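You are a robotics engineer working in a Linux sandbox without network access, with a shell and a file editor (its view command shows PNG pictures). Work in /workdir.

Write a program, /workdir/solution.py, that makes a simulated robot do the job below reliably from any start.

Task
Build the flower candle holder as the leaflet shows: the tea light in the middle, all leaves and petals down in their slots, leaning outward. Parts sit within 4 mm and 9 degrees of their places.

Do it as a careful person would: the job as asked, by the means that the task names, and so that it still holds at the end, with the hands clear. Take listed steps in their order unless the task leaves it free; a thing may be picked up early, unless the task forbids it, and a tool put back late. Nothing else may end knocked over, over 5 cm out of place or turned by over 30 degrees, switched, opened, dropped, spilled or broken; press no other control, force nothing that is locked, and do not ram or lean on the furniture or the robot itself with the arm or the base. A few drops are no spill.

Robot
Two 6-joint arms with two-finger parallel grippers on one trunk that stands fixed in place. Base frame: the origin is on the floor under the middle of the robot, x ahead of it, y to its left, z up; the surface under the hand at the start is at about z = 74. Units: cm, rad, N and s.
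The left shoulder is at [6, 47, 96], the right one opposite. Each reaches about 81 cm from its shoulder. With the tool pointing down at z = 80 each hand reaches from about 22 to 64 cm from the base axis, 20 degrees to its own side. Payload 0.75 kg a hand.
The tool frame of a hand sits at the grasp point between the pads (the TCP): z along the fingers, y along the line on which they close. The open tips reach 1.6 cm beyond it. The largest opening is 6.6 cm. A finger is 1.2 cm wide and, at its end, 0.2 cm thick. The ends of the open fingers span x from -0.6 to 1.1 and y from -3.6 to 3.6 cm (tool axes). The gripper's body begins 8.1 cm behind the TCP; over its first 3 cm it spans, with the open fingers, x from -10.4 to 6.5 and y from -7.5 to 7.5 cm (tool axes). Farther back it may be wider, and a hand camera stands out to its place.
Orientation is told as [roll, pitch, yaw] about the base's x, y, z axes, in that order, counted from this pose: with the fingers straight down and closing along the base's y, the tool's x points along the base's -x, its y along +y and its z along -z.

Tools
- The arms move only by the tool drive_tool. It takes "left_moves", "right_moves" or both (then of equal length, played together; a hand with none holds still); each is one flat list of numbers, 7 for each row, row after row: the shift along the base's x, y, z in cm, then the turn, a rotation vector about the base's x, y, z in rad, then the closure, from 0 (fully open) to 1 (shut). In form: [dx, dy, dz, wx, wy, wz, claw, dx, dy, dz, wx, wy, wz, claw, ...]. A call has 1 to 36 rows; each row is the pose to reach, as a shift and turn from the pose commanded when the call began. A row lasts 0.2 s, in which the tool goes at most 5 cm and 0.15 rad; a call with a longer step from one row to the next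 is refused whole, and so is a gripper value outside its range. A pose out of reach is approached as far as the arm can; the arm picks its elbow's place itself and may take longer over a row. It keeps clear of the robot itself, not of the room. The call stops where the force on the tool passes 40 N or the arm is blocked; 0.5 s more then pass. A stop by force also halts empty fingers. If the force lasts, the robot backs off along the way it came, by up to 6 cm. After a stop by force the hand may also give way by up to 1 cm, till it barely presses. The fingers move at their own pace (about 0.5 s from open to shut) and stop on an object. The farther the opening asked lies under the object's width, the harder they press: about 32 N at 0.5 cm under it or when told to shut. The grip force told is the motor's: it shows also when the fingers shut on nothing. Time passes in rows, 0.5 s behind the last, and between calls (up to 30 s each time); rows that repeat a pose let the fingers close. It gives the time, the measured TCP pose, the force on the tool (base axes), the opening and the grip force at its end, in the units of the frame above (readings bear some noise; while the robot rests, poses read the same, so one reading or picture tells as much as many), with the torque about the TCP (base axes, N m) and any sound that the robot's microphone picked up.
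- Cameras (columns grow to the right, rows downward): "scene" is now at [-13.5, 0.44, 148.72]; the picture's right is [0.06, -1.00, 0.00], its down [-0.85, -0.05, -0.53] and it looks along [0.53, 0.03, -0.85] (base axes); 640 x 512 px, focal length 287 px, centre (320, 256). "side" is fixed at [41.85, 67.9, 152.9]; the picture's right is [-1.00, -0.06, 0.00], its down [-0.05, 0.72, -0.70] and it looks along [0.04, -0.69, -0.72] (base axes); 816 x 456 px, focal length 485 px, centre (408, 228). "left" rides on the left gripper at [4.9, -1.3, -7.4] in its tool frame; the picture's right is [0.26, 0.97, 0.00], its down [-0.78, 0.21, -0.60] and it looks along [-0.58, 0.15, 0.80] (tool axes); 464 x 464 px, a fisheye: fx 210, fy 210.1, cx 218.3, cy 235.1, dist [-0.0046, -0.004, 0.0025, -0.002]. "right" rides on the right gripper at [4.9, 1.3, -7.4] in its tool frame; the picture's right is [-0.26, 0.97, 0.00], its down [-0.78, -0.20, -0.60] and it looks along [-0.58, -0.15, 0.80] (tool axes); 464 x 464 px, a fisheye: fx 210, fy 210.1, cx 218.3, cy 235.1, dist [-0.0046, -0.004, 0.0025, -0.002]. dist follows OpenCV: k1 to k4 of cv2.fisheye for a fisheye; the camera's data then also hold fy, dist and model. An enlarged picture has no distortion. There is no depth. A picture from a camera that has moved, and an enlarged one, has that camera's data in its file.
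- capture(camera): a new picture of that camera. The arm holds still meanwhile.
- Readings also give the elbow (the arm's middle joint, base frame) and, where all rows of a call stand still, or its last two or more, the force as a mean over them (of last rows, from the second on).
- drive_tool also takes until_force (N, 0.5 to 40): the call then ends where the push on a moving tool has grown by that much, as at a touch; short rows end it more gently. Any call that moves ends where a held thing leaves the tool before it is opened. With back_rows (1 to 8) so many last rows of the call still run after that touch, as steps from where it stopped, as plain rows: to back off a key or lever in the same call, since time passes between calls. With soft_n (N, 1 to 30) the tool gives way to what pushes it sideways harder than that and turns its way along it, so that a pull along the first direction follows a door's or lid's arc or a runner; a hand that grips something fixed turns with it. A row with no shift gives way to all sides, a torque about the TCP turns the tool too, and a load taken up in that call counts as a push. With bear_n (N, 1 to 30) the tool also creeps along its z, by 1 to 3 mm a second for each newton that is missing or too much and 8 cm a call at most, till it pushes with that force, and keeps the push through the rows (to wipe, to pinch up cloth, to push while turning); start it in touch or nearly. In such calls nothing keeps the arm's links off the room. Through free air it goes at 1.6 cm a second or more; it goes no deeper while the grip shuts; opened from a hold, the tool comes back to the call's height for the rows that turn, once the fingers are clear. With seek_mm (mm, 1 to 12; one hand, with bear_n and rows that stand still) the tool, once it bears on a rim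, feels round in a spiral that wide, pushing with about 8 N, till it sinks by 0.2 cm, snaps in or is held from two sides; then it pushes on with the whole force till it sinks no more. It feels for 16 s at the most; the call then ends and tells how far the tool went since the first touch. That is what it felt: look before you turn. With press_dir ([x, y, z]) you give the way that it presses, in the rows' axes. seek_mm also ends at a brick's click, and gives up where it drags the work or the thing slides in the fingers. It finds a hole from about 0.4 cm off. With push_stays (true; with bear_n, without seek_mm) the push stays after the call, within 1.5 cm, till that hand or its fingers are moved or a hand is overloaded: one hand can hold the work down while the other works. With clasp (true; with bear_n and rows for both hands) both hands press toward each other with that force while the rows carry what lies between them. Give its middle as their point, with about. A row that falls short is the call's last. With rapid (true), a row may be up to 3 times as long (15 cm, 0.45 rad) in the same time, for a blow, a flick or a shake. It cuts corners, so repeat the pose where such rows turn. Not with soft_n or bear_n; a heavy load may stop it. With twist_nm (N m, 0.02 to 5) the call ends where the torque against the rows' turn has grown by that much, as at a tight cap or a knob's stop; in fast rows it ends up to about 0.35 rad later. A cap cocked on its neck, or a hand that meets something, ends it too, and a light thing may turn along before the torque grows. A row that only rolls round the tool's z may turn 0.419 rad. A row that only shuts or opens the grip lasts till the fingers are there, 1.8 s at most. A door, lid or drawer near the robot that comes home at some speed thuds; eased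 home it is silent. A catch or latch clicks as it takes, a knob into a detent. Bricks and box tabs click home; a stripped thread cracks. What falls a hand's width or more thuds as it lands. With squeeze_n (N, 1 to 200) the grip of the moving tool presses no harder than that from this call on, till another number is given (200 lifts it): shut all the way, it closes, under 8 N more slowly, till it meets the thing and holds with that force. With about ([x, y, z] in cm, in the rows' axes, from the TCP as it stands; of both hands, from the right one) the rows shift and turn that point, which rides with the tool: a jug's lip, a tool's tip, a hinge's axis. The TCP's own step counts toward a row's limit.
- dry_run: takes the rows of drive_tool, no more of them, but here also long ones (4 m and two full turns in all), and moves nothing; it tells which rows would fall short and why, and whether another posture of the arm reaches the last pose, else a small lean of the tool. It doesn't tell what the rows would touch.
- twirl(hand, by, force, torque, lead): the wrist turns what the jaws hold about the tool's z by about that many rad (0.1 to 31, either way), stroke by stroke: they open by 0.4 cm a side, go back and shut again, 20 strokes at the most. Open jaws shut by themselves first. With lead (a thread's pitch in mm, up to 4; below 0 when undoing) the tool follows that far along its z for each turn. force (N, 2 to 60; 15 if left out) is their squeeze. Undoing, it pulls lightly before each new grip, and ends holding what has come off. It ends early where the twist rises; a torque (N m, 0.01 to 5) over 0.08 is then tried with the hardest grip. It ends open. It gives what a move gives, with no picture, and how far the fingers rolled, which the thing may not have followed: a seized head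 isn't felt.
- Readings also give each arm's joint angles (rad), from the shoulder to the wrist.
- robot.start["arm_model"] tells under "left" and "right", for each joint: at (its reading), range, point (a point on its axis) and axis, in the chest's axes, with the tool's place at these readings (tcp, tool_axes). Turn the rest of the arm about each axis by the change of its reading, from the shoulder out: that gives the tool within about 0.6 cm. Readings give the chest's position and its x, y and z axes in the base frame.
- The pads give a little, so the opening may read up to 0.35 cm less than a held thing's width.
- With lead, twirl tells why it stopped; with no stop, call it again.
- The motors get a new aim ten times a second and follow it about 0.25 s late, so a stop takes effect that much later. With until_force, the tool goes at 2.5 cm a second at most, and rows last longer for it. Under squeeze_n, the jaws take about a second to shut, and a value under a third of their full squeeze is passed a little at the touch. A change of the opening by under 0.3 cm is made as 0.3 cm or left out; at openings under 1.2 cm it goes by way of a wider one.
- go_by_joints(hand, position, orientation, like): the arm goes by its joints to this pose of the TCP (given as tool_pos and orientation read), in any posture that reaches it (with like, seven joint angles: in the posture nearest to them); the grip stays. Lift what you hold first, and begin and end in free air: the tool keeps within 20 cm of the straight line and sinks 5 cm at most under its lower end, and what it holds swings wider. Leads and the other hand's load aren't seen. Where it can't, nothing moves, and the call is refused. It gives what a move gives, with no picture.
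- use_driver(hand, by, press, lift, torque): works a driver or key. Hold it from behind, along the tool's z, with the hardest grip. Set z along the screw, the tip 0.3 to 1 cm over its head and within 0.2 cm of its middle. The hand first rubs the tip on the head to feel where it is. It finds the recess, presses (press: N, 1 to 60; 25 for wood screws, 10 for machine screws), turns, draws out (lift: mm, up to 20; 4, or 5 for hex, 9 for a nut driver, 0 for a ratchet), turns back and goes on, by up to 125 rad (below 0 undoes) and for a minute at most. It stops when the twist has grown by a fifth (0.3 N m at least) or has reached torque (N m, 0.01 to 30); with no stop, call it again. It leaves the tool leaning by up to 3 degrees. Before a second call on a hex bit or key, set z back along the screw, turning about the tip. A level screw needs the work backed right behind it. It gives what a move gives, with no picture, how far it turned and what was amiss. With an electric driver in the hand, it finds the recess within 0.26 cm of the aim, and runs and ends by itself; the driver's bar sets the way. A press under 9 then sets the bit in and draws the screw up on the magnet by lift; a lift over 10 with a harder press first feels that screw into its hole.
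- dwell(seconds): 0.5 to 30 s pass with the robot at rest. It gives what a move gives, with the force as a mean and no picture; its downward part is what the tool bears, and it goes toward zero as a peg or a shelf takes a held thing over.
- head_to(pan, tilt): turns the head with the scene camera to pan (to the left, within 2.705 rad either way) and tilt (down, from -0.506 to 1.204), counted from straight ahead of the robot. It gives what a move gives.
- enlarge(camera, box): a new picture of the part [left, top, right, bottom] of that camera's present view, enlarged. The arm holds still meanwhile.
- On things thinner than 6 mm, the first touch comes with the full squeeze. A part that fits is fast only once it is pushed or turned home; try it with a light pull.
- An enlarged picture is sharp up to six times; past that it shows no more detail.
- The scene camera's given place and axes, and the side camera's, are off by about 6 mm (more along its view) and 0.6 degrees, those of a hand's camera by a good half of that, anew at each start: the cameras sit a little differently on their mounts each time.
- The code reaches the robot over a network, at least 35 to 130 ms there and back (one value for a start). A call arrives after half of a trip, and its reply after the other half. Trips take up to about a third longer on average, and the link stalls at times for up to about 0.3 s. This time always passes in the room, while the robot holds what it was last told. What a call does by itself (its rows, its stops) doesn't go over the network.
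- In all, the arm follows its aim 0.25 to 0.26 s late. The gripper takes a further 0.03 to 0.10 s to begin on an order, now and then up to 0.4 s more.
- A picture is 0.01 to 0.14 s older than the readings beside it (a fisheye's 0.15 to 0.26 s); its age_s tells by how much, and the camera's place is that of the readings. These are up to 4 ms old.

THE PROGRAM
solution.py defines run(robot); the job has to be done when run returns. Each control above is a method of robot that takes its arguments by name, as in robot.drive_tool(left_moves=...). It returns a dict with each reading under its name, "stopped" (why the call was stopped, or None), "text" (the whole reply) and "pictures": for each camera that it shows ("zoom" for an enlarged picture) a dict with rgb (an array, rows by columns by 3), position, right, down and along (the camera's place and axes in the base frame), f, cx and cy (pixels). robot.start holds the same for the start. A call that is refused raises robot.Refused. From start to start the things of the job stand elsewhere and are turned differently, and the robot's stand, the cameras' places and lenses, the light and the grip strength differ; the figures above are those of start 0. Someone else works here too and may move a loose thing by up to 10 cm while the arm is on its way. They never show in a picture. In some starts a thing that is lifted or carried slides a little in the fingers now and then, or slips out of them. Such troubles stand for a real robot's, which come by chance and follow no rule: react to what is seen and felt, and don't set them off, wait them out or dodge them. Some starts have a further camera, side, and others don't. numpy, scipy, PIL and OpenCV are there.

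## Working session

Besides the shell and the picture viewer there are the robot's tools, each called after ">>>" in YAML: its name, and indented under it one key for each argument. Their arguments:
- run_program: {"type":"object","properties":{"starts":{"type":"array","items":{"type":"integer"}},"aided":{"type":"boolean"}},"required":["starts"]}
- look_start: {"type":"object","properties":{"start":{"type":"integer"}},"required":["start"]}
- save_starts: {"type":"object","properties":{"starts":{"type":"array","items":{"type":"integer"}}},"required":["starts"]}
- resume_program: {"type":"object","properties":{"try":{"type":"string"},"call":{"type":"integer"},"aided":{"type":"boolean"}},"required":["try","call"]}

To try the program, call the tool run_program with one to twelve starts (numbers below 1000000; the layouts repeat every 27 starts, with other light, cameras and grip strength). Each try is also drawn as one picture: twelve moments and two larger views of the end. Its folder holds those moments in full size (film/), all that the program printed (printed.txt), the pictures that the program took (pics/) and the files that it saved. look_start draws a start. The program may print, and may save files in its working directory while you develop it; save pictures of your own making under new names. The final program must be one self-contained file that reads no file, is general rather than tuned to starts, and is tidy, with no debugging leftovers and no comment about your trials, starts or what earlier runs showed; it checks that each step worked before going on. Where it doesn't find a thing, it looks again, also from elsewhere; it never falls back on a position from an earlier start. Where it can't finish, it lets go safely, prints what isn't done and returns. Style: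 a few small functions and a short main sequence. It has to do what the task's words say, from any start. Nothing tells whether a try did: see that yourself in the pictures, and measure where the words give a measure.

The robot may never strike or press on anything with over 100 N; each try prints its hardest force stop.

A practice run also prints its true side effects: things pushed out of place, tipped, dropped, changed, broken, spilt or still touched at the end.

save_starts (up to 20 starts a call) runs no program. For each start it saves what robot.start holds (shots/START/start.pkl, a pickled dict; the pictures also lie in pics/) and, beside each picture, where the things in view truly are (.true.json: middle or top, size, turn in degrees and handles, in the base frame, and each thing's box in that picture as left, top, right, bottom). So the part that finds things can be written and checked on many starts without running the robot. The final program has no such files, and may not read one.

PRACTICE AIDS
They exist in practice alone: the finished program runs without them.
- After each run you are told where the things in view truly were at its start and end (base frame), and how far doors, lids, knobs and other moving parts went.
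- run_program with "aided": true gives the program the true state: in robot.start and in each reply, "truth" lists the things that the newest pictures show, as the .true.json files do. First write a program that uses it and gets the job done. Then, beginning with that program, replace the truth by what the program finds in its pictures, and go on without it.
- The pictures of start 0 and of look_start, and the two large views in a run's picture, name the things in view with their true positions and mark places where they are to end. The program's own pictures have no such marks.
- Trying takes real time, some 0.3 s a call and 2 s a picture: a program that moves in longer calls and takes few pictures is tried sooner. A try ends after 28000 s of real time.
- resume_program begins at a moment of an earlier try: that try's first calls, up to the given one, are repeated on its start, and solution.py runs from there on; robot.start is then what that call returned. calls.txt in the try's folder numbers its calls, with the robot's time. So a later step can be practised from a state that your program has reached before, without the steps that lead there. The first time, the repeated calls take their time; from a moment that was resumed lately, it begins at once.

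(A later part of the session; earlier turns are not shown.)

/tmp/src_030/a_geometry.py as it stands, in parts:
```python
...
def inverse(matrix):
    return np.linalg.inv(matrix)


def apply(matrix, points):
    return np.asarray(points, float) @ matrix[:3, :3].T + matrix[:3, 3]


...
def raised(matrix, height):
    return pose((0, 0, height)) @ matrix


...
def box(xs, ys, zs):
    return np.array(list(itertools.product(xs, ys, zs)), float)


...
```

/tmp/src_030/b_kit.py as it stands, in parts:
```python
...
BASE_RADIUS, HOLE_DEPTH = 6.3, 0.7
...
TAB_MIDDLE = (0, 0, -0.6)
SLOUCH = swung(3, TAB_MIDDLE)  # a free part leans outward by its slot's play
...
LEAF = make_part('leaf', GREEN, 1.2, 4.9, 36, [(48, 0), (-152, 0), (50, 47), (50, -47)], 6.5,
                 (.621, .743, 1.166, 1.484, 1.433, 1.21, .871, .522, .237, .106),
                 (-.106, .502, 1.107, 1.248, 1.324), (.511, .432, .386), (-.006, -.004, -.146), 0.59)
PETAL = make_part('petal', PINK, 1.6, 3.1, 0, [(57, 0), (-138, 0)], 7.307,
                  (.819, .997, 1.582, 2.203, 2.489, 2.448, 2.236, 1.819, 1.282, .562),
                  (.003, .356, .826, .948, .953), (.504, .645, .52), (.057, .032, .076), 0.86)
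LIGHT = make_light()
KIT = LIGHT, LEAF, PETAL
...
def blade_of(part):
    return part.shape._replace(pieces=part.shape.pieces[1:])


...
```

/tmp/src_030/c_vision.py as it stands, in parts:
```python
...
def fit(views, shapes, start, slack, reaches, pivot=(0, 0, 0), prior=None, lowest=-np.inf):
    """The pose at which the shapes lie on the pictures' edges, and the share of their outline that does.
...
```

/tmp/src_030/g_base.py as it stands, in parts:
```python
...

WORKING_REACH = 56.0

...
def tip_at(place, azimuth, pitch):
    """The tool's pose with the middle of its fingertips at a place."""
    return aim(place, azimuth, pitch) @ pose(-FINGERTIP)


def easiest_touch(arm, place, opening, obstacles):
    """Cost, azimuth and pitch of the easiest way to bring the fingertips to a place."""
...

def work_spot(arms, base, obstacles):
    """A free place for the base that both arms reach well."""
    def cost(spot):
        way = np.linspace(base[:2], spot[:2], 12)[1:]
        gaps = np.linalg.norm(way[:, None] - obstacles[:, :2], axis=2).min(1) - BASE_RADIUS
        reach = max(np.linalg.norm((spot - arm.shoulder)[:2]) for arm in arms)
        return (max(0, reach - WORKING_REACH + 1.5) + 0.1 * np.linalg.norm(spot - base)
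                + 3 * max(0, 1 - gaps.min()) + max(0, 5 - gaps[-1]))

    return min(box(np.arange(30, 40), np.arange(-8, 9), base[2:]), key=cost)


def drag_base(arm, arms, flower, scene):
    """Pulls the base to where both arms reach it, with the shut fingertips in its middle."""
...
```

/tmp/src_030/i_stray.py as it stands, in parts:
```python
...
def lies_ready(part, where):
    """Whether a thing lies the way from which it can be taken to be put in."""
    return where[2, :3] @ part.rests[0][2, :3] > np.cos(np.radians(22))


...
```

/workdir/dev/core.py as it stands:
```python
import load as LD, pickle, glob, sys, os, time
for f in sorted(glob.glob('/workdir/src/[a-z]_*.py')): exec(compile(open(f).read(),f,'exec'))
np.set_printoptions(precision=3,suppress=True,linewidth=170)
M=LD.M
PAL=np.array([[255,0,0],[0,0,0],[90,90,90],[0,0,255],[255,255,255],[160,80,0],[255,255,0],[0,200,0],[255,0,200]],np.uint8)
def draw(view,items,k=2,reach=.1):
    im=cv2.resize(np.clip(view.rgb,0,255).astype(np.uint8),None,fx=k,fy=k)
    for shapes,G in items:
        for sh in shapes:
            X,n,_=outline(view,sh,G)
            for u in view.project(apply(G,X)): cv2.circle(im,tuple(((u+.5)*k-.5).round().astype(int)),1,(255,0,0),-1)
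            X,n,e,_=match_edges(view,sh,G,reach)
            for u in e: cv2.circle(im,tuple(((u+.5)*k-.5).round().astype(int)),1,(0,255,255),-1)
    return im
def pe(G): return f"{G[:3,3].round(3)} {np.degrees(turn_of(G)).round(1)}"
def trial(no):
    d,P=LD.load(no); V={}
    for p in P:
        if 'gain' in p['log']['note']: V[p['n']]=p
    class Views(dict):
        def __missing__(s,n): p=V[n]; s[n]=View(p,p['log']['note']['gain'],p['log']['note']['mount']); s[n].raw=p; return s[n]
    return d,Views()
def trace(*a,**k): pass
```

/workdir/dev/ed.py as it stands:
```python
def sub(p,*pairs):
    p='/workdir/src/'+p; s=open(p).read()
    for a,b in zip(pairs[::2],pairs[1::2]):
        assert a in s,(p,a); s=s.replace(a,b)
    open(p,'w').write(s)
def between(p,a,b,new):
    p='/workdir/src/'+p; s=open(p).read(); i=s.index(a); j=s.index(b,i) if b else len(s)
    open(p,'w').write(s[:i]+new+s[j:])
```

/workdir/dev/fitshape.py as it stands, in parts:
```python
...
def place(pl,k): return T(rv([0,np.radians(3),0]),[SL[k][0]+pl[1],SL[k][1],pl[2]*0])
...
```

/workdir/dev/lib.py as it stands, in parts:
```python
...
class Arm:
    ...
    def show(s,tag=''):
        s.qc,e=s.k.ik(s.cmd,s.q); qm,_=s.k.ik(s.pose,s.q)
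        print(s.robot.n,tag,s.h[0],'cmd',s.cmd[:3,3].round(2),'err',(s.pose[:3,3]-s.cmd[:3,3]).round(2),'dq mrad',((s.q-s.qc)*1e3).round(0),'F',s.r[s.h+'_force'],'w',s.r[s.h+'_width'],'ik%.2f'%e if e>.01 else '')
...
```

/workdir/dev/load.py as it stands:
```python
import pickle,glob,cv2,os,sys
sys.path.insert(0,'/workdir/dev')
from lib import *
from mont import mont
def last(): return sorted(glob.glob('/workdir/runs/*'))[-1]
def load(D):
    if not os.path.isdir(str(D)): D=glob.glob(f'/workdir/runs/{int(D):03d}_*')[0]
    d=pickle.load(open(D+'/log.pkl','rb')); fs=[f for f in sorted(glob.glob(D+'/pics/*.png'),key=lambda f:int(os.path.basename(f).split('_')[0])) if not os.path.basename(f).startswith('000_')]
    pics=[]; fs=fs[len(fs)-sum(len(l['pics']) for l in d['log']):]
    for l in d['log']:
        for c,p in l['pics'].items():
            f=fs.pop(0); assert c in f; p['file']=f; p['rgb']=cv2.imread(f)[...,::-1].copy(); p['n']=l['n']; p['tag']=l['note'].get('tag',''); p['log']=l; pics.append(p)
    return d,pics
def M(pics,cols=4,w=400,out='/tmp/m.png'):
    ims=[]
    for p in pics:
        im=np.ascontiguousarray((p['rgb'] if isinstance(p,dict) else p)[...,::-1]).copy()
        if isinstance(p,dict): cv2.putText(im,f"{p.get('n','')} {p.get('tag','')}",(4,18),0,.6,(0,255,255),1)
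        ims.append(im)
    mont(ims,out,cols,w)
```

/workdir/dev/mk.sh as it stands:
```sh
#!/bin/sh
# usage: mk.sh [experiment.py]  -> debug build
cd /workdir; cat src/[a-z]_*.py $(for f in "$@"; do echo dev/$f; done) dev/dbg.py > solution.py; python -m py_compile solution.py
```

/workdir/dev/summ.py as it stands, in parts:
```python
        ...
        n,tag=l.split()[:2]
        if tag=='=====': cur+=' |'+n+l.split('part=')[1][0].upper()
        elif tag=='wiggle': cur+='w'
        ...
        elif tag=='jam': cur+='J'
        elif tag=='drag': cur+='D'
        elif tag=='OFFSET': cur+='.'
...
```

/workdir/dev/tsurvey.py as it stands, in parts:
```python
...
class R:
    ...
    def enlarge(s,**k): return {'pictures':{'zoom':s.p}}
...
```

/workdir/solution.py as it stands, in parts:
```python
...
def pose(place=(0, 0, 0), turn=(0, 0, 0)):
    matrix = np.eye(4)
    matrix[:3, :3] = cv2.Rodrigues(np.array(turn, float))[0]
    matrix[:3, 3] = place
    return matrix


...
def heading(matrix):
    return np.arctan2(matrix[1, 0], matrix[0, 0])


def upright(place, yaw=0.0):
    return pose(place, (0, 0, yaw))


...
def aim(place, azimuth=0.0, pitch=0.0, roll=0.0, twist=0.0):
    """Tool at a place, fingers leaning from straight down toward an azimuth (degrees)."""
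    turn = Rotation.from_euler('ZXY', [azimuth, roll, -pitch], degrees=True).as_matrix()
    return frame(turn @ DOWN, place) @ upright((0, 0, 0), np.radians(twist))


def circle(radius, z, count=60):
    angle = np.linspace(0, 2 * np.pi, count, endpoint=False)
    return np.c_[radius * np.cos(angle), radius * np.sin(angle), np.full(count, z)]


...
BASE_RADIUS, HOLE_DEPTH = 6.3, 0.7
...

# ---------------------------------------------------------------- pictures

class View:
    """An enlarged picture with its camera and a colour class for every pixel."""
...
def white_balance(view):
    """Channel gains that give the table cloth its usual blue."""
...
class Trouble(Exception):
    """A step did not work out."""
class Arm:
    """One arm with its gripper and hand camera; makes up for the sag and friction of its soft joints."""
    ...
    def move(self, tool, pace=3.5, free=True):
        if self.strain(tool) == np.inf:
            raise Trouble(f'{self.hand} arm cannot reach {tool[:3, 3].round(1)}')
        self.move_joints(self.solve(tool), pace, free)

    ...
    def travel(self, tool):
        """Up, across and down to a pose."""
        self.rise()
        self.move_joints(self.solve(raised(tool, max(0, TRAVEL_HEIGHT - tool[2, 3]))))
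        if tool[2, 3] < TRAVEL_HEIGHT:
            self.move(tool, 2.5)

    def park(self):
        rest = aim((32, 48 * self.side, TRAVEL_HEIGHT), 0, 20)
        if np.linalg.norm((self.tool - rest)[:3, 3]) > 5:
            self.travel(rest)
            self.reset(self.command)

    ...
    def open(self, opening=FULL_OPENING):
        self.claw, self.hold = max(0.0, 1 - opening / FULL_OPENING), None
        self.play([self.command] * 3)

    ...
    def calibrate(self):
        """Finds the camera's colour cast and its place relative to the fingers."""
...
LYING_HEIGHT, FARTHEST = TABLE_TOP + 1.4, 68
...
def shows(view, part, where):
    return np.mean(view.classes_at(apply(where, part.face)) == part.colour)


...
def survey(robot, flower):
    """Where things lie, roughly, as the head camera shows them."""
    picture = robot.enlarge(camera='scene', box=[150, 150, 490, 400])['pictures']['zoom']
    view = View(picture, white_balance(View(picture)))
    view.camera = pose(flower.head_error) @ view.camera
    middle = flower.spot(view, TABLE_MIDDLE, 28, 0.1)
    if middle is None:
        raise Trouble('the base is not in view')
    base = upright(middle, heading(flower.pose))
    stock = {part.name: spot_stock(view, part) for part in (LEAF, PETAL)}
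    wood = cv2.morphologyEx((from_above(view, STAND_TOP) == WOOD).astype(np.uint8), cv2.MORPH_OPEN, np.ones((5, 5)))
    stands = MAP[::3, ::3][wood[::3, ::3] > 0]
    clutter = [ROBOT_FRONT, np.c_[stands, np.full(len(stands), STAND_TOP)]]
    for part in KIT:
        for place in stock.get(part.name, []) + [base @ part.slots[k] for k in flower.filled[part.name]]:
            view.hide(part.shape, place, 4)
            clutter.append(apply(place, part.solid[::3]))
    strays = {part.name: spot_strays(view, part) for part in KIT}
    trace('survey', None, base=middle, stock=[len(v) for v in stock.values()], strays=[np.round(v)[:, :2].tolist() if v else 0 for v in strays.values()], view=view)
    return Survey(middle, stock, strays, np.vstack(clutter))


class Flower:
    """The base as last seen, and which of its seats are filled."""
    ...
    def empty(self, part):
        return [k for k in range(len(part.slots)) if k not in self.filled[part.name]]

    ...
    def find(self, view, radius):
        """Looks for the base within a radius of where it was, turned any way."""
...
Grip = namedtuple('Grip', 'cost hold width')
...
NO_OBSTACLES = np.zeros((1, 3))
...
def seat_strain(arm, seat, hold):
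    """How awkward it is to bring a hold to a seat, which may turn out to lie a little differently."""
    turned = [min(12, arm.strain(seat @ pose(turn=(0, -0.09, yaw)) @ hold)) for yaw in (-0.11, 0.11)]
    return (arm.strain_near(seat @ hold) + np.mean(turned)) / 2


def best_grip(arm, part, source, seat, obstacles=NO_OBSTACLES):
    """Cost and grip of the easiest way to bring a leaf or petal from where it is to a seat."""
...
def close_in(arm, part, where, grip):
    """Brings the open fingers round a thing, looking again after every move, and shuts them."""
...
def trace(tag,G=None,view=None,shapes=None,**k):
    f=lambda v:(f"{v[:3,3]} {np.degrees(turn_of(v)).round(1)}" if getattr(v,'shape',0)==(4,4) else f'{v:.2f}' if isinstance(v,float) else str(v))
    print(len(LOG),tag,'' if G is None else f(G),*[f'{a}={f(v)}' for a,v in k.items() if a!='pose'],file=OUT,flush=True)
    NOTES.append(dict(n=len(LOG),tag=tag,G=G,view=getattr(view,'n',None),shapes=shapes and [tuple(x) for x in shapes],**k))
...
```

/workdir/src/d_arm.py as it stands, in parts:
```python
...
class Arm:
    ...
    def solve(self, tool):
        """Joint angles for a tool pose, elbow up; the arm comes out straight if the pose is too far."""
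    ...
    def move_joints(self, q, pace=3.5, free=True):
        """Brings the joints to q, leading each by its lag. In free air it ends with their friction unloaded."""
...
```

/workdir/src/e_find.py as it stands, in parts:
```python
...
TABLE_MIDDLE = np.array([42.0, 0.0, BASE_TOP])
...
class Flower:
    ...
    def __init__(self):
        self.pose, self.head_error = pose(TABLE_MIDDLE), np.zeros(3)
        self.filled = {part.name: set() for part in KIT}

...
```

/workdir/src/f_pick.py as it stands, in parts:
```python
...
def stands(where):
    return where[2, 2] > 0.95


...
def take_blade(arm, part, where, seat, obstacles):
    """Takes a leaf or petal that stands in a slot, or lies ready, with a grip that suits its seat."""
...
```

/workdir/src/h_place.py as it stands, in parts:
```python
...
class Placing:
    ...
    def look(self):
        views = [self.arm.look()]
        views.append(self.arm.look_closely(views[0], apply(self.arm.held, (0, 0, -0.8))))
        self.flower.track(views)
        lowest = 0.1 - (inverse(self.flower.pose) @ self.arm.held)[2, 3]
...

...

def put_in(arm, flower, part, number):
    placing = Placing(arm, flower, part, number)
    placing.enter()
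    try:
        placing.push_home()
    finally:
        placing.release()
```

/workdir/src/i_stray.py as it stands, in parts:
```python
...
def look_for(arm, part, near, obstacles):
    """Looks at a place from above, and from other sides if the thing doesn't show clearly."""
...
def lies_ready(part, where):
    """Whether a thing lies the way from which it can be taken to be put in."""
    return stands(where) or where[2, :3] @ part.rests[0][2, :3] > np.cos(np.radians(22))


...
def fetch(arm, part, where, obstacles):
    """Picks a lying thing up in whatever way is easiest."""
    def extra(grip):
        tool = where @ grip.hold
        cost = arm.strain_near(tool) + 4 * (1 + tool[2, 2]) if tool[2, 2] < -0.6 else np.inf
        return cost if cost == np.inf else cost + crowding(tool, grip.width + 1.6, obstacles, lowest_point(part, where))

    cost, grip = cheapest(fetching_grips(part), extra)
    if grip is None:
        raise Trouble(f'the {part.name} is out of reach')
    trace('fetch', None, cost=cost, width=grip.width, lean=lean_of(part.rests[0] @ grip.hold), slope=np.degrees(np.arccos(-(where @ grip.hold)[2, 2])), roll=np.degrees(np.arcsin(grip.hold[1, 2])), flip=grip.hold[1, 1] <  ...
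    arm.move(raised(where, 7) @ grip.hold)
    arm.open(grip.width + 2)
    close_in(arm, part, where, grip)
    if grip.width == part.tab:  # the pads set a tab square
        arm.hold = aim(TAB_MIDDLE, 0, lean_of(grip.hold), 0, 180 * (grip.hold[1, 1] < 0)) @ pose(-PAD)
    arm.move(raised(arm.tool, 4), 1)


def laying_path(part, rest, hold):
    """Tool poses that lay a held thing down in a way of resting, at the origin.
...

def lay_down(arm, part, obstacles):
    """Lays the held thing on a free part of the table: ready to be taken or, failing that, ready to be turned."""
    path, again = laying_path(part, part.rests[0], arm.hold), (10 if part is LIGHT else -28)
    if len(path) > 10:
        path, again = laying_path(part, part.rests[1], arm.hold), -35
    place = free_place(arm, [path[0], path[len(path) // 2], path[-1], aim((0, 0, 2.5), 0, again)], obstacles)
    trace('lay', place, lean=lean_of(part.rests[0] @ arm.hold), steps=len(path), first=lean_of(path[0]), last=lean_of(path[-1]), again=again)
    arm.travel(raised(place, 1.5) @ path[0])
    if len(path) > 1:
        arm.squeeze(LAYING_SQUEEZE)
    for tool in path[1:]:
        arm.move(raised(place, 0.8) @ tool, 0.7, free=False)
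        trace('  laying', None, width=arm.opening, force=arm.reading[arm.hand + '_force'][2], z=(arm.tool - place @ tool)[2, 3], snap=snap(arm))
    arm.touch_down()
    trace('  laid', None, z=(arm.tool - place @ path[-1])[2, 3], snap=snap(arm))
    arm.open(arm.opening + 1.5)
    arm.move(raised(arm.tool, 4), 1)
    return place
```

```bash
cd /workdir/dev; cat > tseat.py <<'EOF'
from core import *
R=[]
for D in sorted(glob.glob('/workdir/runs/02[24]_*')):
    d,V=trial(D); N=d['notes']; part=LIGHT
    for a,b in zip(N,N[1:]):
        if a['tag']=='=====': part=LEAF if a['part']=='leaf' else PETAL
        if b['tag']!='SEATED': continue
        seat=a['G']@inverse(SLOUCH)@inverse(b['G']); view=V[a['view']]
        row=[]
        for dz in (0,-0.5):
            s=raised(seat,dz)
            shape=part.shape if part is LIGHT else blade_of(part)
            w,share=fit([view],[shape],s@(SLOUCH if part is not LIGHT else np.eye(4)),(2,3,1,.02,.02,.5),(.6,.4,.3,.2,.1,.05),TAB_MIDDLE,lowest=-9 if part is LIGHT else .3)
            off=inverse(s)@w; row+=[*off[:3,3],np.degrees(np.arccos(off[2,2])),share]
        R.append([KIT.index(part) if 0 else [p.name for p in KIT].index(part.name)]+row)
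R=np.array(R)
for k in range(3): print(k,(R[:,0]==k).sum()); print(np.percentile(R[R[:,0]==k,1:],[0,10,50,90,100],axis=0).round(2))
EOF
python tseat.py
```

```text
0 10
[[-0.   -0.04 -0.13  0.71  0.87  0.01 -0.04  0.41  1.06  0.91]
 [ 0.01 -0.04 -0.05  1.65  0.96  0.02 -0.02  0.48  1.88  0.98]
 [ 0.02 -0.01 -0.03  2.05  0.99  0.03 -0.    0.51  2.43  0.99]
 [ 0.03  0.02  0.01  2.63  1.    0.04  0.03  0.52  3.04  1.  ]
 [ 0.04  0.02  0.02  2.87  1.    0.04  0.03  0.53  3.08  1.  ]]
1 48
[[ 0.01 -0.04 -0.12  1.83  0.89  0.03 -0.04  0.36  1.62  0.91]
 [ 0.02 -0.02 -0.03  2.36  0.93  0.04 -0.02  0.44  2.    0.92]
 [ 0.03  0.    0.    2.93  0.96  0.05  0.    0.48  2.7   0.96]
 [ 0.06  0.01  0.02  5.62  0.97  0.09  0.02  0.53  5.63  0.97]
 [ 0.07  0.04  0.1   6.08  0.99  0.1   0.04  0.58  6.29  0.98]]
2 36
[[ 0.02 -0.02 -0.05  2.74  0.81  0.03 -0.03  0.42  1.94  0.79]
 [ 0.03 -0.02 -0.04  3.03  0.84  0.05 -0.02  0.44  2.68  0.84]
 [ 0.03 -0.01 -0.02  3.63  0.91  0.06 -0.01  0.47  3.25  0.91]
 [ 0.06  0.01  0.02  6.34  0.95  0.09  0.01  0.5   6.07  0.95]
 [ 0.08  0.01  0.14  7.12  0.95  0.11  0.02  0.63  7.25  0.95]]
```

```bash
cd /workdir/dev; cat > tseat2.py <<'EOF'
from core import *
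for D in sorted(glob.glob('/workdir/runs/024_*'))[1:5]:
    d,V=trial(D); N=d['notes']; part=LIGHT
    for a,b in zip(N,N[1:]):
        if a['tag']=='=====': part=LEAF if a['part']=='leaf' else PETAL
        if b['tag']!='SEATED' or part is LIGHT: continue
        seat=a['G']@inverse(SLOUCH)@inverse(b['G']); view=V[a['view']]
        w,share=fit([view],[blade_of(part)],seat@SLOUCH,(2,3,1,.02,.02,.5),(.6,.4,.3,.2,.1,.05),TAB_MIDDLE,lowest=.3)
        off=inverse(seat)@w
        T=d['log'][a['view']-1]['reply']['truth']; T=T['things'] if isinstance(T,dict) else T
        base=[t for t in T if 'base' in t['name']][0]
        t=min((t for t in T if part.name in t['name'] and 'stand' not in t['name']),key=lambda t:np.linalg.norm(t['centre']-apply(seat,part.waist)))
        print(D[-7:],part.name,pe(off),np.hypot(*np.subtract(t['centre'],base['centre'])[:2]).round(2),{k:v for k,v in t.items() if k not in('name','box')})
EOF
python tseat2.py
```

```text
start11 leaf [ 0.03  -0.02   0.015] [0.6 2.9 0.2] 7.13 {'centre': [32.2, -5.5, 77.6], 'size': [3.0, 4.8, 5.2], 'yaw': 174.0, 'tilt': 3, 'foot_top_z': [74.8, 80.3]}
start11 leaf [0.028 0.007 0.017] [-0.2  2.7 -0.1] 7.16 {'centre': [25.9, 0.1, 77.6], 'size': [3.0, 4.8, 5.2], 'yaw': 102.0, 'tilt': 3, 'foot_top_z': [74.8, 80.3]}
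start11 leaf [ 0.042 -0.022 -0.031] [0.9 3.8 0.4] 7.26 {'centre': [29.3, 7.9, 77.6], 'size': [3.0, 4.8, 5.2], 'yaw': 30.0, 'tilt': 3, 'foot_top_z': [74.8, 80.3]}
start11 leaf [ 0.026 -0.006 -0.026] [ 0.2  2.6 -0. ] 7.22 {'centre': [37.7, 7.0, 77.6], 'size': [3.0, 4.8, 5.2], 'yaw': -42.0, 'tilt': 3, 'foot_top_z': [74.8, 80.3]}
start11 leaf [ 0.007  0.023 -0.055] [-0.8  1.7 -0.7] 7.12 {'centre': [39.4, -1.3, 77.6], 'size': [3.0, 4.8, 5.2], 'yaw': -114.0, 'tilt': 3, 'foot_top_z': [74.8, 80.3]}
start11 petal [ 0.029 -0.009 -0.034] [0.4 3.3 0.2] 5.28 {'centre': [28.1, 3.8, 78.5], 'size': [5.0, 4.5, 6.9], 'yaw': 66.0, 'tilt': 3, 'foot_top_z': [74.9, 82.0]}
start11 petal [ 0.027 -0.016 -0.048] [0.3 3.3 0.3] 5.22 {'centre': [33.4, 6.8, 78.5], 'size': [5.0, 4.5, 6.9], 'yaw': -6.0, 'tilt': 3, 'foot_top_z': [74.9, 82.0]}
start11 petal [ 0.032  0.004 -0.023] [-0.5  3.3  0.1] 5.24 {'centre': [29.4, -2.3, 78.5], 'size': [5.0, 4.5, 6.9], 'yaw': 138.0, 'tilt': 3, 'foot_top_z': [74.9, 82.1]}
start11 petal [ 0.04  -0.012 -0.011] [0.1 4.  0.2] 5.22 {'centre': [38.0, 2.7, 78.4], 'size': [5.0, 4.5, 6.9], 'yaw': -78.0, 'tilt': 3, 'foot_top_z': [74.9, 82.0]}
start11 petal [ 0.033 -0.009 -0.023] [0.3 3.2 0.2] 5.25 {'centre': [35.6, -2.8, 78.5], 'size': [5.0, 4.5, 6.9], 'yaw': -149.0, 'tilt': 3, 'foot_top_z': [74.9, 82.0]}
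_start4 leaf [0.024 0.007 0.015] [-0.3  2.6 -0.2] 7.22 {'centre': [39.0, -4.6, 77.6], 'size': [3.0, 4.8, 5.2], 'yaw': -133.0, 'tilt': 3, 'foot_top_z': [74.8, 80.3]}
_start4 leaf [ 0.025 -0.016 -0.034] [0.7 2.8 0.3] 7.16 {'centre': [30.7, -6.2, 77.6], 'size': [3.0, 4.8, 5.2], 'yaw': 155.0, 'tilt': 3, 'foot_top_z': [74.8, 80.3]}
_start4 leaf [ 0.026 -0.035  0.018] [1.3 2.3 0.4] 7.25 {'centre': [40.1, 3.6, 77.6], 'size': [3.0, 4.8, 5.2], 'yaw': -62.0, 'tilt': 3, 'foot_top_z': [74.8, 80.3]}
_start4 leaf [0.046 0.013 0.103] [-0.6  3.8 -0.4] 7.2 {'centre': [32.4, 7.7, 77.6], 'size': [3.0, 4.8, 5.2], 'yaw': 10.0, 'tilt': 3, 'foot_top_z': [74.8, 80.3]}
_start4 leaf [ 0.032  0.007 -0.02 ] [-0.4  3.1 -0.4] 7.17 {'centre': [26.5, 1.6, 77.6], 'size': [3.0, 4.8, 5.2], 'yaw': 82.0, 'tilt': 3, 'foot_top_z': [74.8, 80.3]}
_start4 petal [ 0.028  0.004 -0.01 ] [-0.5  3.2  0.1] 5.23 {'centre': [29.8, 4.2, 78.5], 'size': [5.0, 4.5, 6.9], 'yaw': 46.0, 'tilt': 3, 'foot_top_z': [74.9, 82.1]}
_start4 petal [ 0.032 -0.015 -0.026] [0.2 3.6 0.6] 5.23 {'centre': [35.8, 5.1, 78.5], 'size': [5.0, 4.5, 6.9], 'yaw': -26.0, 'tilt': 3, 'foot_top_z': [74.9, 82.0]}
_start4 petal [ 0.032 -0.021 -0.008] [0.4 3.6 0.5] 5.28 {'centre': [38.6, -0.7, 78.4], 'size': [5.0, 4.5, 6.9], 'yaw': -99.0, 'tilt': 3, 'foot_top_z': [74.9, 82.0]}
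_start4 petal [0.026 0.002 0.018] [-0.   2.8 -0. ] 5.28 {'centre': [28.5, -2.2, 78.5], 'size': [5.0, 4.5, 6.9], 'yaw': 117.0, 'tilt': 3, 'foot_top_z': [74.9, 82.0]}
_start4 petal [ 0.027 -0.003 -0.013] [0.3 2.8 0.3] 5.26 {'centre': [33.9, -5.2, 78.5], 'size': [5.0, 4.5, 6.9], 'yaw': -172.0, 'tilt': 3, 'foot_top_z': [74.9, 82.0]}
_start5 leaf [ 0.034 -0.022  0.023] [0.7 3.  0.2] 7.16 {'centre': [40.5, 4.1, 77.6], 'size': [3.0, 4.8, 5.2], 'yaw': -63.0, 'tilt': 3, 'foot_top_z': [74.8, 80.3]}
_start5 leaf [ 0.028  0.009 -0.026] [-0.4  2.9 -0.2] 7.18 {'centre': [33.0, 8.0, 77.6], 'size': [3.0, 4.8, 5.2], 'yaw': 9.0, 'tilt': 3, 'foot_top_z': [74.8, 80.3]}
_start5 leaf [ 0.031 -0.009 -0.013] [ 0.2  3.  -0.1] 7.09 {'centre': [27.1, 2.0, 77.6], 'size': [3.0, 4.8, 5.2], 'yaw': 81.0, 'tilt': 3, 'foot_top_z': [74.9, 80.3]}
_start5 leaf [0.019 0.043 0.003] [-1.7  2.4 -0.8] 7.16 {'centre': [30.9, -5.5, 77.6], 'size': [3.0, 4.8, 5.2], 'yaw': 153.0, 'tilt': 3, 'foot_top_z': [74.8, 80.3]}
_start5 leaf [ 0.023 -0.019  0.01 ] [0.7 2.3 0.2] 7.21 {'centre': [39.2, -4.2, 77.6], 'size': [3.0, 4.8, 5.2], 'yaw': -135.0, 'tilt': 3, 'foot_top_z': [74.8, 80.3]}
_start5 petal [ 0.024 -0.017 -0.015] [ 0.7  2.9 -0.1] 5.28 {'centre': [29.4, -1.6, 78.5], 'size': [5.0, 4.5, 6.9], 'yaw': 117.0, 'tilt': 3, 'foot_top_z': [74.9, 82.1]}
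_start5 petal [ 0.031 -0.016 -0.04 ] [0.5 3.5 0.4] 5.23 {'centre': [36.2, 5.3, 78.5], 'size': [5.0, 4.5, 6.9], 'yaw': -26.0, 'tilt': 3, 'foot_top_z': [74.9, 82.0]}
_start5 petal [ 0.018 -0.015 -0.046] [ 0.3  2.7 -0.5] 5.18 {'centre': [34.8, -4.5, 78.5], 'size': [5.0, 4.5, 6.9], 'yaw': -170.0, 'tilt': 3, 'foot_top_z': [74.9, 82.0]}
_start5 petal [ 0.037 -0.002 -0.024] [-0.3  3.8  0.2] 5.23 {'centre': [30.1, 4.2, 78.5], 'size': [5.0, 4.5, 6.9], 'yaw': 46.0, 'tilt': 3, 'foot_top_z': [74.9, 82.1]}
_start5 petal [ 0.045 -0.014  0.028] [0.3 4.4 0.2] 5.25 {'centre': [39.1, -0.1, 78.4], 'size': [5.0, 4.5, 6.9], 'yaw': -98.0, 'tilt': 3, 'foot_top_z': [74.9, 82.0]}
_start6 leaf [ 0.027 -0.013  0.009] [ 0.3  2.7 -0. ] 7.2 {'centre': [40.0, 4.4, 77.6], 'size': [3.0, 4.8, 5.2], 'yaw': -62.0, 'tilt': 3, 'foot_top_z': [74.8, 80.3]}
_start6 leaf [ 0.024  0.01  -0.004] [-0.3  2.7 -0.3] 7.2 {'centre': [30.6, -5.5, 77.6], 'size': [3.0, 4.8, 5.2], 'yaw': 154.0, 'tilt': 3, 'foot_top_z': [74.8, 80.3]}
_start6 leaf [ 0.03   0.001 -0.013] [ 0.1  3.1 -0.1] 7.22 {'centre': [32.4, 8.1, 77.6], 'size': [3.0, 4.8, 5.2], 'yaw': 10.0, 'tilt': 3, 'foot_top_z': [74.8, 80.3]}
_start6 leaf [0.022 0.006 0.007] [-0.2  2.4 -0.2] 7.14 {'centre': [38.8, -3.9, 77.6], 'size': [3.0, 4.8, 5.2], 'yaw': -133.0, 'tilt': 3, 'foot_top_z': [74.8, 80.3]}
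_start6 leaf [ 0.035  0.01  -0.006] [-0.4  3.5 -0.5] 7.16 {'centre': [26.5, 1.9, 77.6], 'size': [3.0, 4.8, 5.2], 'yaw': 83.0, 'tilt': 3, 'foot_top_z': [74.8, 80.3]}
_start6 petal [ 0.038 -0.004 -0.009] [0.1 3.7 0.1] 5.15 {'centre': [38.6, 0.2, 78.4], 'size': [5.0, 4.5, 6.9], 'yaw': -98.0, 'tilt': 3, 'foot_top_z': [74.9, 82.0]}
_start6 petal [ 0.032 -0.004 -0.021] [0.  3.7 0.3] 5.19 {'centre': [35.7, 5.6, 78.5], 'size': [5.0, 4.5, 6.9], 'yaw': -26.0, 'tilt': 3, 'foot_top_z': [74.9, 82.0]}
_start6 petal [0.055 0.014 0.041] [-0.8  4.5 -0. ] 5.32 {'centre': [28.8, -1.6, 78.5], 'size': [5.0, 4.5, 6.9], 'yaw': 118.0, 'tilt': 3, 'foot_top_z': [74.9, 82.0]}
_start6 petal [ 0.031  0.001 -0.01 ] [ 0.1  3.2 -0. ] 5.18 {'centre': [34.3, -4.4, 78.5], 'size': [5.0, 4.5, 6.9], 'yaw': -170.0, 'tilt': 3, 'foot_top_z': [74.9, 82.0]}
_start6 petal [ 0.036 -0.008  0.011] [0.2 3.6 0.1] 5.3 {'centre': [29.8, 4.6, 78.5], 'size': [5.0, 4.5, 6.9], 'yaw': 45.0, 'tilt': 3, 'foot_top_z': [74.9, 82.0]}
```

```bash
cd /workdir/dev; cat > _e.py <<'EOF'
from ed import *
between('h_place.py','        seat = self.flower.pose @ self.slot\n        off','def put_in','''        if not sits(view, part, self.flower.pose @ self.slot):
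            raise Trouble(f'the {part.name} is not quite in')
        self.flower.filled[part.name].add(self.number)


def sits(view, part, seat):
    """Whether a thing is down in its seat."""
    where, share = fit([view], [part.shape], seat @ SLOUCH, (2, 3, 1, .02, .02, .5), (.6, .4, .3, .2, .1, .05),
                       TAB_MIDDLE, lowest=0.3 - part.slots[0][2, 3])
    off = inverse(seat) @ where
    trace('SEATED', off, share=share, view=view, shapes=[part.shape], pose=where)
    return share > 0.6 and off[2, 3] < 0.3 and off[2, 2] > np.cos(np.radians(8))


''')
between('g_base.py','def take_light',None,'''def grip_light(arm, light, obstacles):
    """Grips the upright tea light by its upper half."""
    _, azimuth, pitch = easiest_touch(arm, light - (0, 0, 0.6), 5.4, obstacles)
    trace('take light', None, azimuth=azimuth, pitch=pitch)
    hold = tip_at((0, 0, 0.5 * np.sin(np.radians(pitch)) - 0.8), 0, pitch)
    arm.open(5.6)
    close_in(arm, LIGHT, upright(light, np.radians(azimuth)), Grip(0, hold, LIGHT.width))
''')
EOF
python _e.py; cat > ../src/z_main.py <<'EOF'


# ---------------------------------------------------------------- the job

MOST_SETBACKS = 25


class Job:
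    """Both arms, the flower and the last survey of the table."""

    def __init__(self, robot):
        self.robot, self.flower, self.scene = robot, Flower(), None
        self.arms = Arm(robot, 'left'), Arm(robot, 'right')
        self.handicaps = {}  # of the seats, for the thing in hand; none if it is held so that it can't go in
        self.done = False

    @property
    def holder(self):
        return next((arm for arm in self.arms if arm.part), None)

    def nearest_arm(self, place):
        return self.arms[int(place[1] < -3)]

    def seat(self, part, number):
        return self.flower.level @ part.slots[number]

    def obstacles(self, but=None):
        loose = [place + circle(2.5, 0, 8) for places in self.scene.strays.values() for place in places
                 if place is not but]
        return np.vstack([self.scene.clutter, self.scene.base + circle(BASE_RADIUS, 0), *loose])

    def overviews(self):
        """Pictures of the whole table: from the head, then from each hand."""
        for arm in self.arms:
            arm.park()
        picture = self.robot.enlarge(camera='scene', box=[150, 150, 490, 400])['pictures']['zoom']
        view = View(picture, white_balance(View(picture)))
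        view.camera = pose(self.flower.head_error) @ view.camera
        yield view
        for arm in self.arms:
            if not arm.part:
                arm.open()
                arm.travel(aim((40, 12 * arm.side, 104)))
                view = arm.look([60, 40, 380, 230])
                arm.park()
                yield view

    def look_around(self, part):
        """Surveys the table, from elsewhere too if the base or one of the things still needed doesn't show."""
        def missing(scene):
            found = len(scene.stock[part.name]) + len(scene.strays[part.name]) + bool(self.holder)
            return len(self.flower.empty(part)) - found

        scenes = []
        for scene in filter(None, (survey(view, self.flower) for view in self.overviews())):
            scenes.append(scene)
            if missing(scene) <= 0:
                break
        if not scenes:
            raise Trouble('the base is not in view')
        self.scene = min(scenes, key=missing)
        if np.linalg.norm((self.scene.base - self.flower.pose[:3, 3])[:2]) > 3:
            self.flower.pose = upright(self.scene.base, heading(self.flower.pose))

    def take(self, arm, part, where, number, obstacles):
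        if part is LIGHT:
            grip_light(arm, where[:3, 3], obstacles)
            arm.move(raised(arm.tool, 3), 1)
        else:
            take_blade(arm, part, where, self.seat(part, number), obstacles)
        self.handicaps = {k: 3 * (k != number) for k in self.flower.empty(part)}

    def take_from_stand(self, part):
        """Takes the part nearest to the robot, for the slot that leaves the easiest moves for all."""
        sources, numbers = self.scene.stock[part.name], self.flower.empty(part)
        arm = self.nearest_arm(sources[0][:3, 3])
        costs = np.array([[min(99, best_grip(arm, part, source, self.seat(part, k))[0]) for k in numbers]
                          for source in sources])
        row, column = min(zip(*linear_sum_assignment(costs)), key=lambda pair: sources[pair[0]][0, 3])
        trace('=====', None, part=part.name, cost=costs[row, column], number=numbers[column])
        self.take(arm, part, sources[row], numbers[column], NO_OBSTACLES)

    def take_loose(self, part, near):
        """Takes a thing that lies loose. If it lies awkwardly, it is first fetched and laid down anew."""
        arm, obstacles = self.nearest_arm(near), self.obstacles(but=near)
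        for bearable in (8, 20, 40, np.inf):
            where = look_for(arm, part, near, obstacles)
            cost, number = (0, 0) if part is LIGHT else min(
                (best_grip(arm, part, where, self.seat(part, k), obstacles)[0], k) for k in self.flower.empty(part))
            trace('=====', None, part=part.name + '*', cost=cost, number=number, ready=lies_ready(part, where))
            if stands(where) or lies_ready(part, where) and cost < bearable:
                return self.take(arm, part, where, number, obstacles)
            fetch(arm, part, where, obstacles)
            near = lay_down(arm, obstacles)
        raise Trouble(f'the {part.name} does not come to lie right')

    def take_next(self, part):
        """Takes a loose thing if any is missing from its stand, else one from the stand."""
        stock, strays = self.scene.stock[part.name], self.scene.strays[part.name]
        self.handicaps = {}
        if strays and len(stock) < len(self.flower.empty(part)):
            self.take_loose(part, strays[self.setbacks % len(strays)])
        elif stock:
            self.take_from_stand(part)
        else:
            raise Trouble(f'no {part.name} is in view')

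    def bring_base_near(self):
        if max(np.linalg.norm((self.scene.base - arm.shoulder)[:2]) for arm in self.arms) > WORKING_REACH + 1.5:
            self.holder.park()
            free = next(arm for arm in self.arms if not arm.part)
            drag_base(free, self.arms, self.flower, self.scene)
            self.look_around(self.holder.part)

    def put_in(self):
        """Puts the thing in hand into the easiest seat; if none will do, it is laid down to be taken anew."""
        arm, part = self.holder, self.holder.part
        costs = {k: handicap + (0 if part is LIGHT else seat_strain(arm, self.seat(part, k), arm.hold))
                 for k, handicap in self.handicaps.items()}
        if min(costs.values(), default=np.inf) > 15:
            return lay_down(arm, self.obstacles())
        number = min(costs, key=costs.get)
        self.handicaps[number] += 6
        put_in(arm, self.flower, part, number)

    def inspect(self):
        """Looks at the finished flower from above; a seat whose part doesn't show counts as empty again."""
        arm = self.arms[0]
        self.arms[1].park()
        arm.travel(aim(self.flower.pose[:3, 3] + (7, 0, 16), 0, 0))
        view = arm.look()
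        self.flower.find(view, 6)
        for part in KIT:
            trace('final', None, shows=np.round([shows(view, part, self.flower.pose @ slot @ SLOUCH) for slot in part.slots], 2))
            self.flower.filled[part.name] = {k for k, slot in enumerate(part.slots)
                                             if shows(view, part, self.flower.pose @ slot @ SLOUCH) > 0.2}
        self.done = not any(self.flower.empty(part) for part in KIT)

    def step(self):
        """Adds the next thing in the leaflet's order or, when all are in, checks the whole."""
        part = next((part for part in KIT if self.flower.empty(part)), None)
        if part is None:
            return self.inspect()
        self.look_around(part)
        if not self.holder:
            self.take_next(part)
        self.bring_base_near()
        self.put_in()

    def attempt(self, action):
        """Runs a step. If it fails, fingers that have lost their thing are opened."""
        try:
            action()
        except (Trouble, self.robot.Refused) as trouble:
            self.setbacks += 1
            trace('TROUBLE', None, why=str(trouble)[:90])
            for arm in self.arms:
                if arm.claw == 1 and not (arm.part and arm.opening > arm.gripped - 0.5):
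                    arm.open()

    def prepare(self):
        self.robot.head_to(pan=0, tilt=0.9)
        for arm in self.arms:
            arm.calibrate()
            arm.park()

    def let_go(self):
        if self.holder:
            lay_down(self.holder, self.obstacles())


def run(robot):
    job = Job(robot)
    job.attempt(job.prepare)
    while not job.done and job.setbacks < MOST_SETBACKS:
        job.attempt(job.step)
    job.attempt(job.let_go)
    for arm in job.arms:
        job.attempt(arm.park)
    if not job.done:
        print('Not finished. Empty seats:', {part.name: len(job.flower.empty(part)) for part in KIT})
EOF
cat > _e.py <<'EOF'
from ed import *
sub('z_main.py','self.done = False\n\n','self.done, self.setbacks = False, 0\n\n')
sub('i_stray.py','def lay_down(arm, part, obstacles):','def lay_down(arm, obstacles):',
"    path, again = laying_path(part, part.rests[0], arm.hold), (10","    part = arm.part\n    path, again = laying_path(part, part.rests[0], arm.hold), (10",
"    arm.move(raised(arm.tool, 4), 1)\n    return place\n","    arm.move(raised(arm.tool, 4), 1)\n    return np.r_[place[:2, 3], LYING_HEIGHT]\n",
"return stands(where) or where[2, :3] @","return where[2, :3] @")
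sub('summ.py' if 0 else 'h_place.py','def put_in','def put_in')
EOF
python _e.py; sed -i "s/cur+=' |'+n+l.split('part=')\[1\]\[0\].upper()/cur+=' |'+n+l.split('part=')[1][0].upper()+'*'*('*' in l)/; s/elif tag=='drag': cur+='D'/elif tag=='drag': cur+='D'\n        elif tag=='fetch': cur+='F'\n        elif tag=='lay': cur+='Y'\n        elif tag=='final': cur+='!'/" summ.py; sh mk.sh; python -m pyflakes ../solution.py 2>&1 | head
```

```text
python3.13: No module named pyflakes
```

```bash
cd /workdir/dev; cat > _e.py <<'EOF'
from ed import *
between('z_main.py','    def bring_base_near','    def put_in','''    def bring_base_near(self):
        for _ in range(2):
            if reach_to(self.arms, self.scene.base) > WORKING_REACH + 1.5:
                self.holder.park()
                drag_base(next(arm for arm in self.arms if not arm.part), self.arms, self.flower, self.scene)
                self.look_around(self.holder.part)

''')
between('z_main.py','    def attempt','    def prepare','''    def attempt(self, action):
        """Runs a step, first opening any fingers that have lost their thing."""
        try:
            for arm in self.arms:
                if arm.part and arm.opening < arm.gripped - 0.5:
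                    arm.open()
            action()
        except (Trouble, self.robot.Refused) as trouble:
            self.setbacks += 1
            trace('TROUBLE', None, why=str(trouble)[:90])

''')
between('g_base.py','def work_spot','def grip_light','''def reach_to(arms, place):
    return max(np.linalg.norm((place - arm.shoulder)[:2]) for arm in arms)


def work_spot(arms, base, obstacles):
    """A free place for the base that both arms reach well."""
    def cost(spot):
        way = np.linspace(base[:2], spot[:2], 12)[1:]
        gaps = np.linalg.norm(way[:, None] - obstacles[:, :2], axis=2).min(1) - BASE_RADIUS
        return (max(0, reach_to(arms, spot) - WORKING_REACH + 1.5) + 0.1 * np.linalg.norm(spot - base)
                + 3 * max(0, 1 - gaps.min()) + max(0, 5 - gaps[-1]))

    return min(box(np.arange(30, 40), np.arange(-8, 9), base[2:]), key=cost)


def drag_base(arm, arms, flower, scene):
    """Pulls the base to where both arms reach it: with the fingertips in its middle, or by the tea light in it."""
    _, azimuth, pitch = easiest_touch(arm, scene.base, 0, scene.clutter)
    arm.open()
    arm.travel(tip_at(scene.base + (0, 0, 9), azimuth, pitch))
    flower.pose = upright(scene.base, heading(flower.pose))
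    flower.find(arm.look(), 12)
    base = flower.pose[:3, 3]
    obstacles = scene.clutter + (base - scene.base)
    spot = work_spot(arms, base, obstacles[np.linalg.norm(obstacles - base, axis=1) > 11])
    trace('drag', None, base=base, spot=spot, azimuth=azimuth, pitch=pitch)
    shares = np.linspace(0, 1, int(np.linalg.norm(spot - base) / 3) + 3)
    if flower.empty(LIGHT):
        _, azimuth, pitch = easiest_touch(arm, base, 0, obstacles)
        arm.move(tip_at(base + (0, 0, 2.5), azimuth, pitch), 2)
        flower.find(arm.look(), 3)
        base = flower.pose[:3, 3]
        arm.open(1.0)
        arm.move(tip_at(base + (0, 0, 0.8), azimuth, pitch), 1)
        way = (spot - base) * (1 + 1.2 / np.linalg.norm(spot - base))
        tools = [tip_at(base + way * share - (0, 0, HOLE_DEPTH + 1), azimuth, pitch - max(0, pitch - 15) * share)
                 for share in shares]
    else:
        grip_light(arm, apply(flower.pose, LIGHT.slots[0][:3, 3]), obstacles)
        tools = [pose((spot - base) * share - (0, 0, 0.2)) @ arm.tool for share in shares]
    for tool in tools:
        arm.move_joints(arm.solve(tool), 0.7, free=False)
    if arm.part:
        arm.open(5.6)
    arm.move(raised(arm.tool, 3), 1)
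    flower.pose = upright(spot, heading(flower.pose))


''')
sub('z_main.py',"        view.camera = pose(self.flower.head_error) @ view.camera\n","")
sub('e_find.py',"self.pose, self.head_error = pose(TABLE_MIDDLE), np.zeros(3)","self.pose = pose(TABLE_MIDDLE)")
EOF
grep -h "^[0-9]* base" ../runs/02[0-4]*/trace.txt | head -0; for d in ../runs/024*; do grep -m1 -A2 "^[0-9]* base" $d/trace.txt | head -1 | cut -c1-120;  done
```

```text
29 base [47.12 -1.89 76.75] [ -0.4   1.4 -34.7] share=1.00 moved=[ 0.37 -0.14  0.35] yaw=-36.00
33 base [49.06 -0.51 76.27] [ 0.5  2.6 10.2] share=1.00 moved=[ 1.31  0.49 -0.13] yaw=8.00
29 base [54.59 -1.98 76.47] [-1.9 -2.2 -3.5] share=0.98 moved=[1.09 0.02 0.07] yaw=-2.00
29 base [48.01 -1.75 76.58] [  4.    6.5 -22.5] share=1.00 moved=[-1.99 -0.5   0.18] yaw=-24.00
31 base [47.01 -0.09 76.32] [-1.7  0.1 -9.7] share=1.00 moved=[-1.24  0.16 -0.08] yaw=-8.00
33 base [51.65  0.16 76.56] [-0.4  1.  15.2] share=0.99 moved=[0.4  0.16 0.16] yaw=14.00
41 base [46.6   0.   76.29] [ 1.   1.9 12.4] share=1.00 moved=[ 1.6  -1.   -0.11] yaw=10.00
33 base [50.1  -3.   76.42] [-0.6  0.7 18.8] share=0.99 moved=[1.35 0.75 0.02] yaw=16.00
```

```bash
cd /workdir/dev; python _e.py; cat > _e.py <<'EOF'
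from ed import *
sub('z_main.py','reach_to(self.arms, self.scene.base) > WORKING_REACH + 1.5','reach_to(self.arms, self.flower.pose[:3, 3]) > LONGEST_REACH')
sub('g_base.py','WORKING_REACH = 56.0','EASY_REACH, LONGEST_REACH = 54.5, 59.0','- WORKING_REACH + 1.5','- EASY_REACH')
EOF
python _e.py; grep -n "WORKING_REACH\|head_error\|take_light\|\.hold is" ../src/*; sh mk.sh
```

```text
(no output)
```

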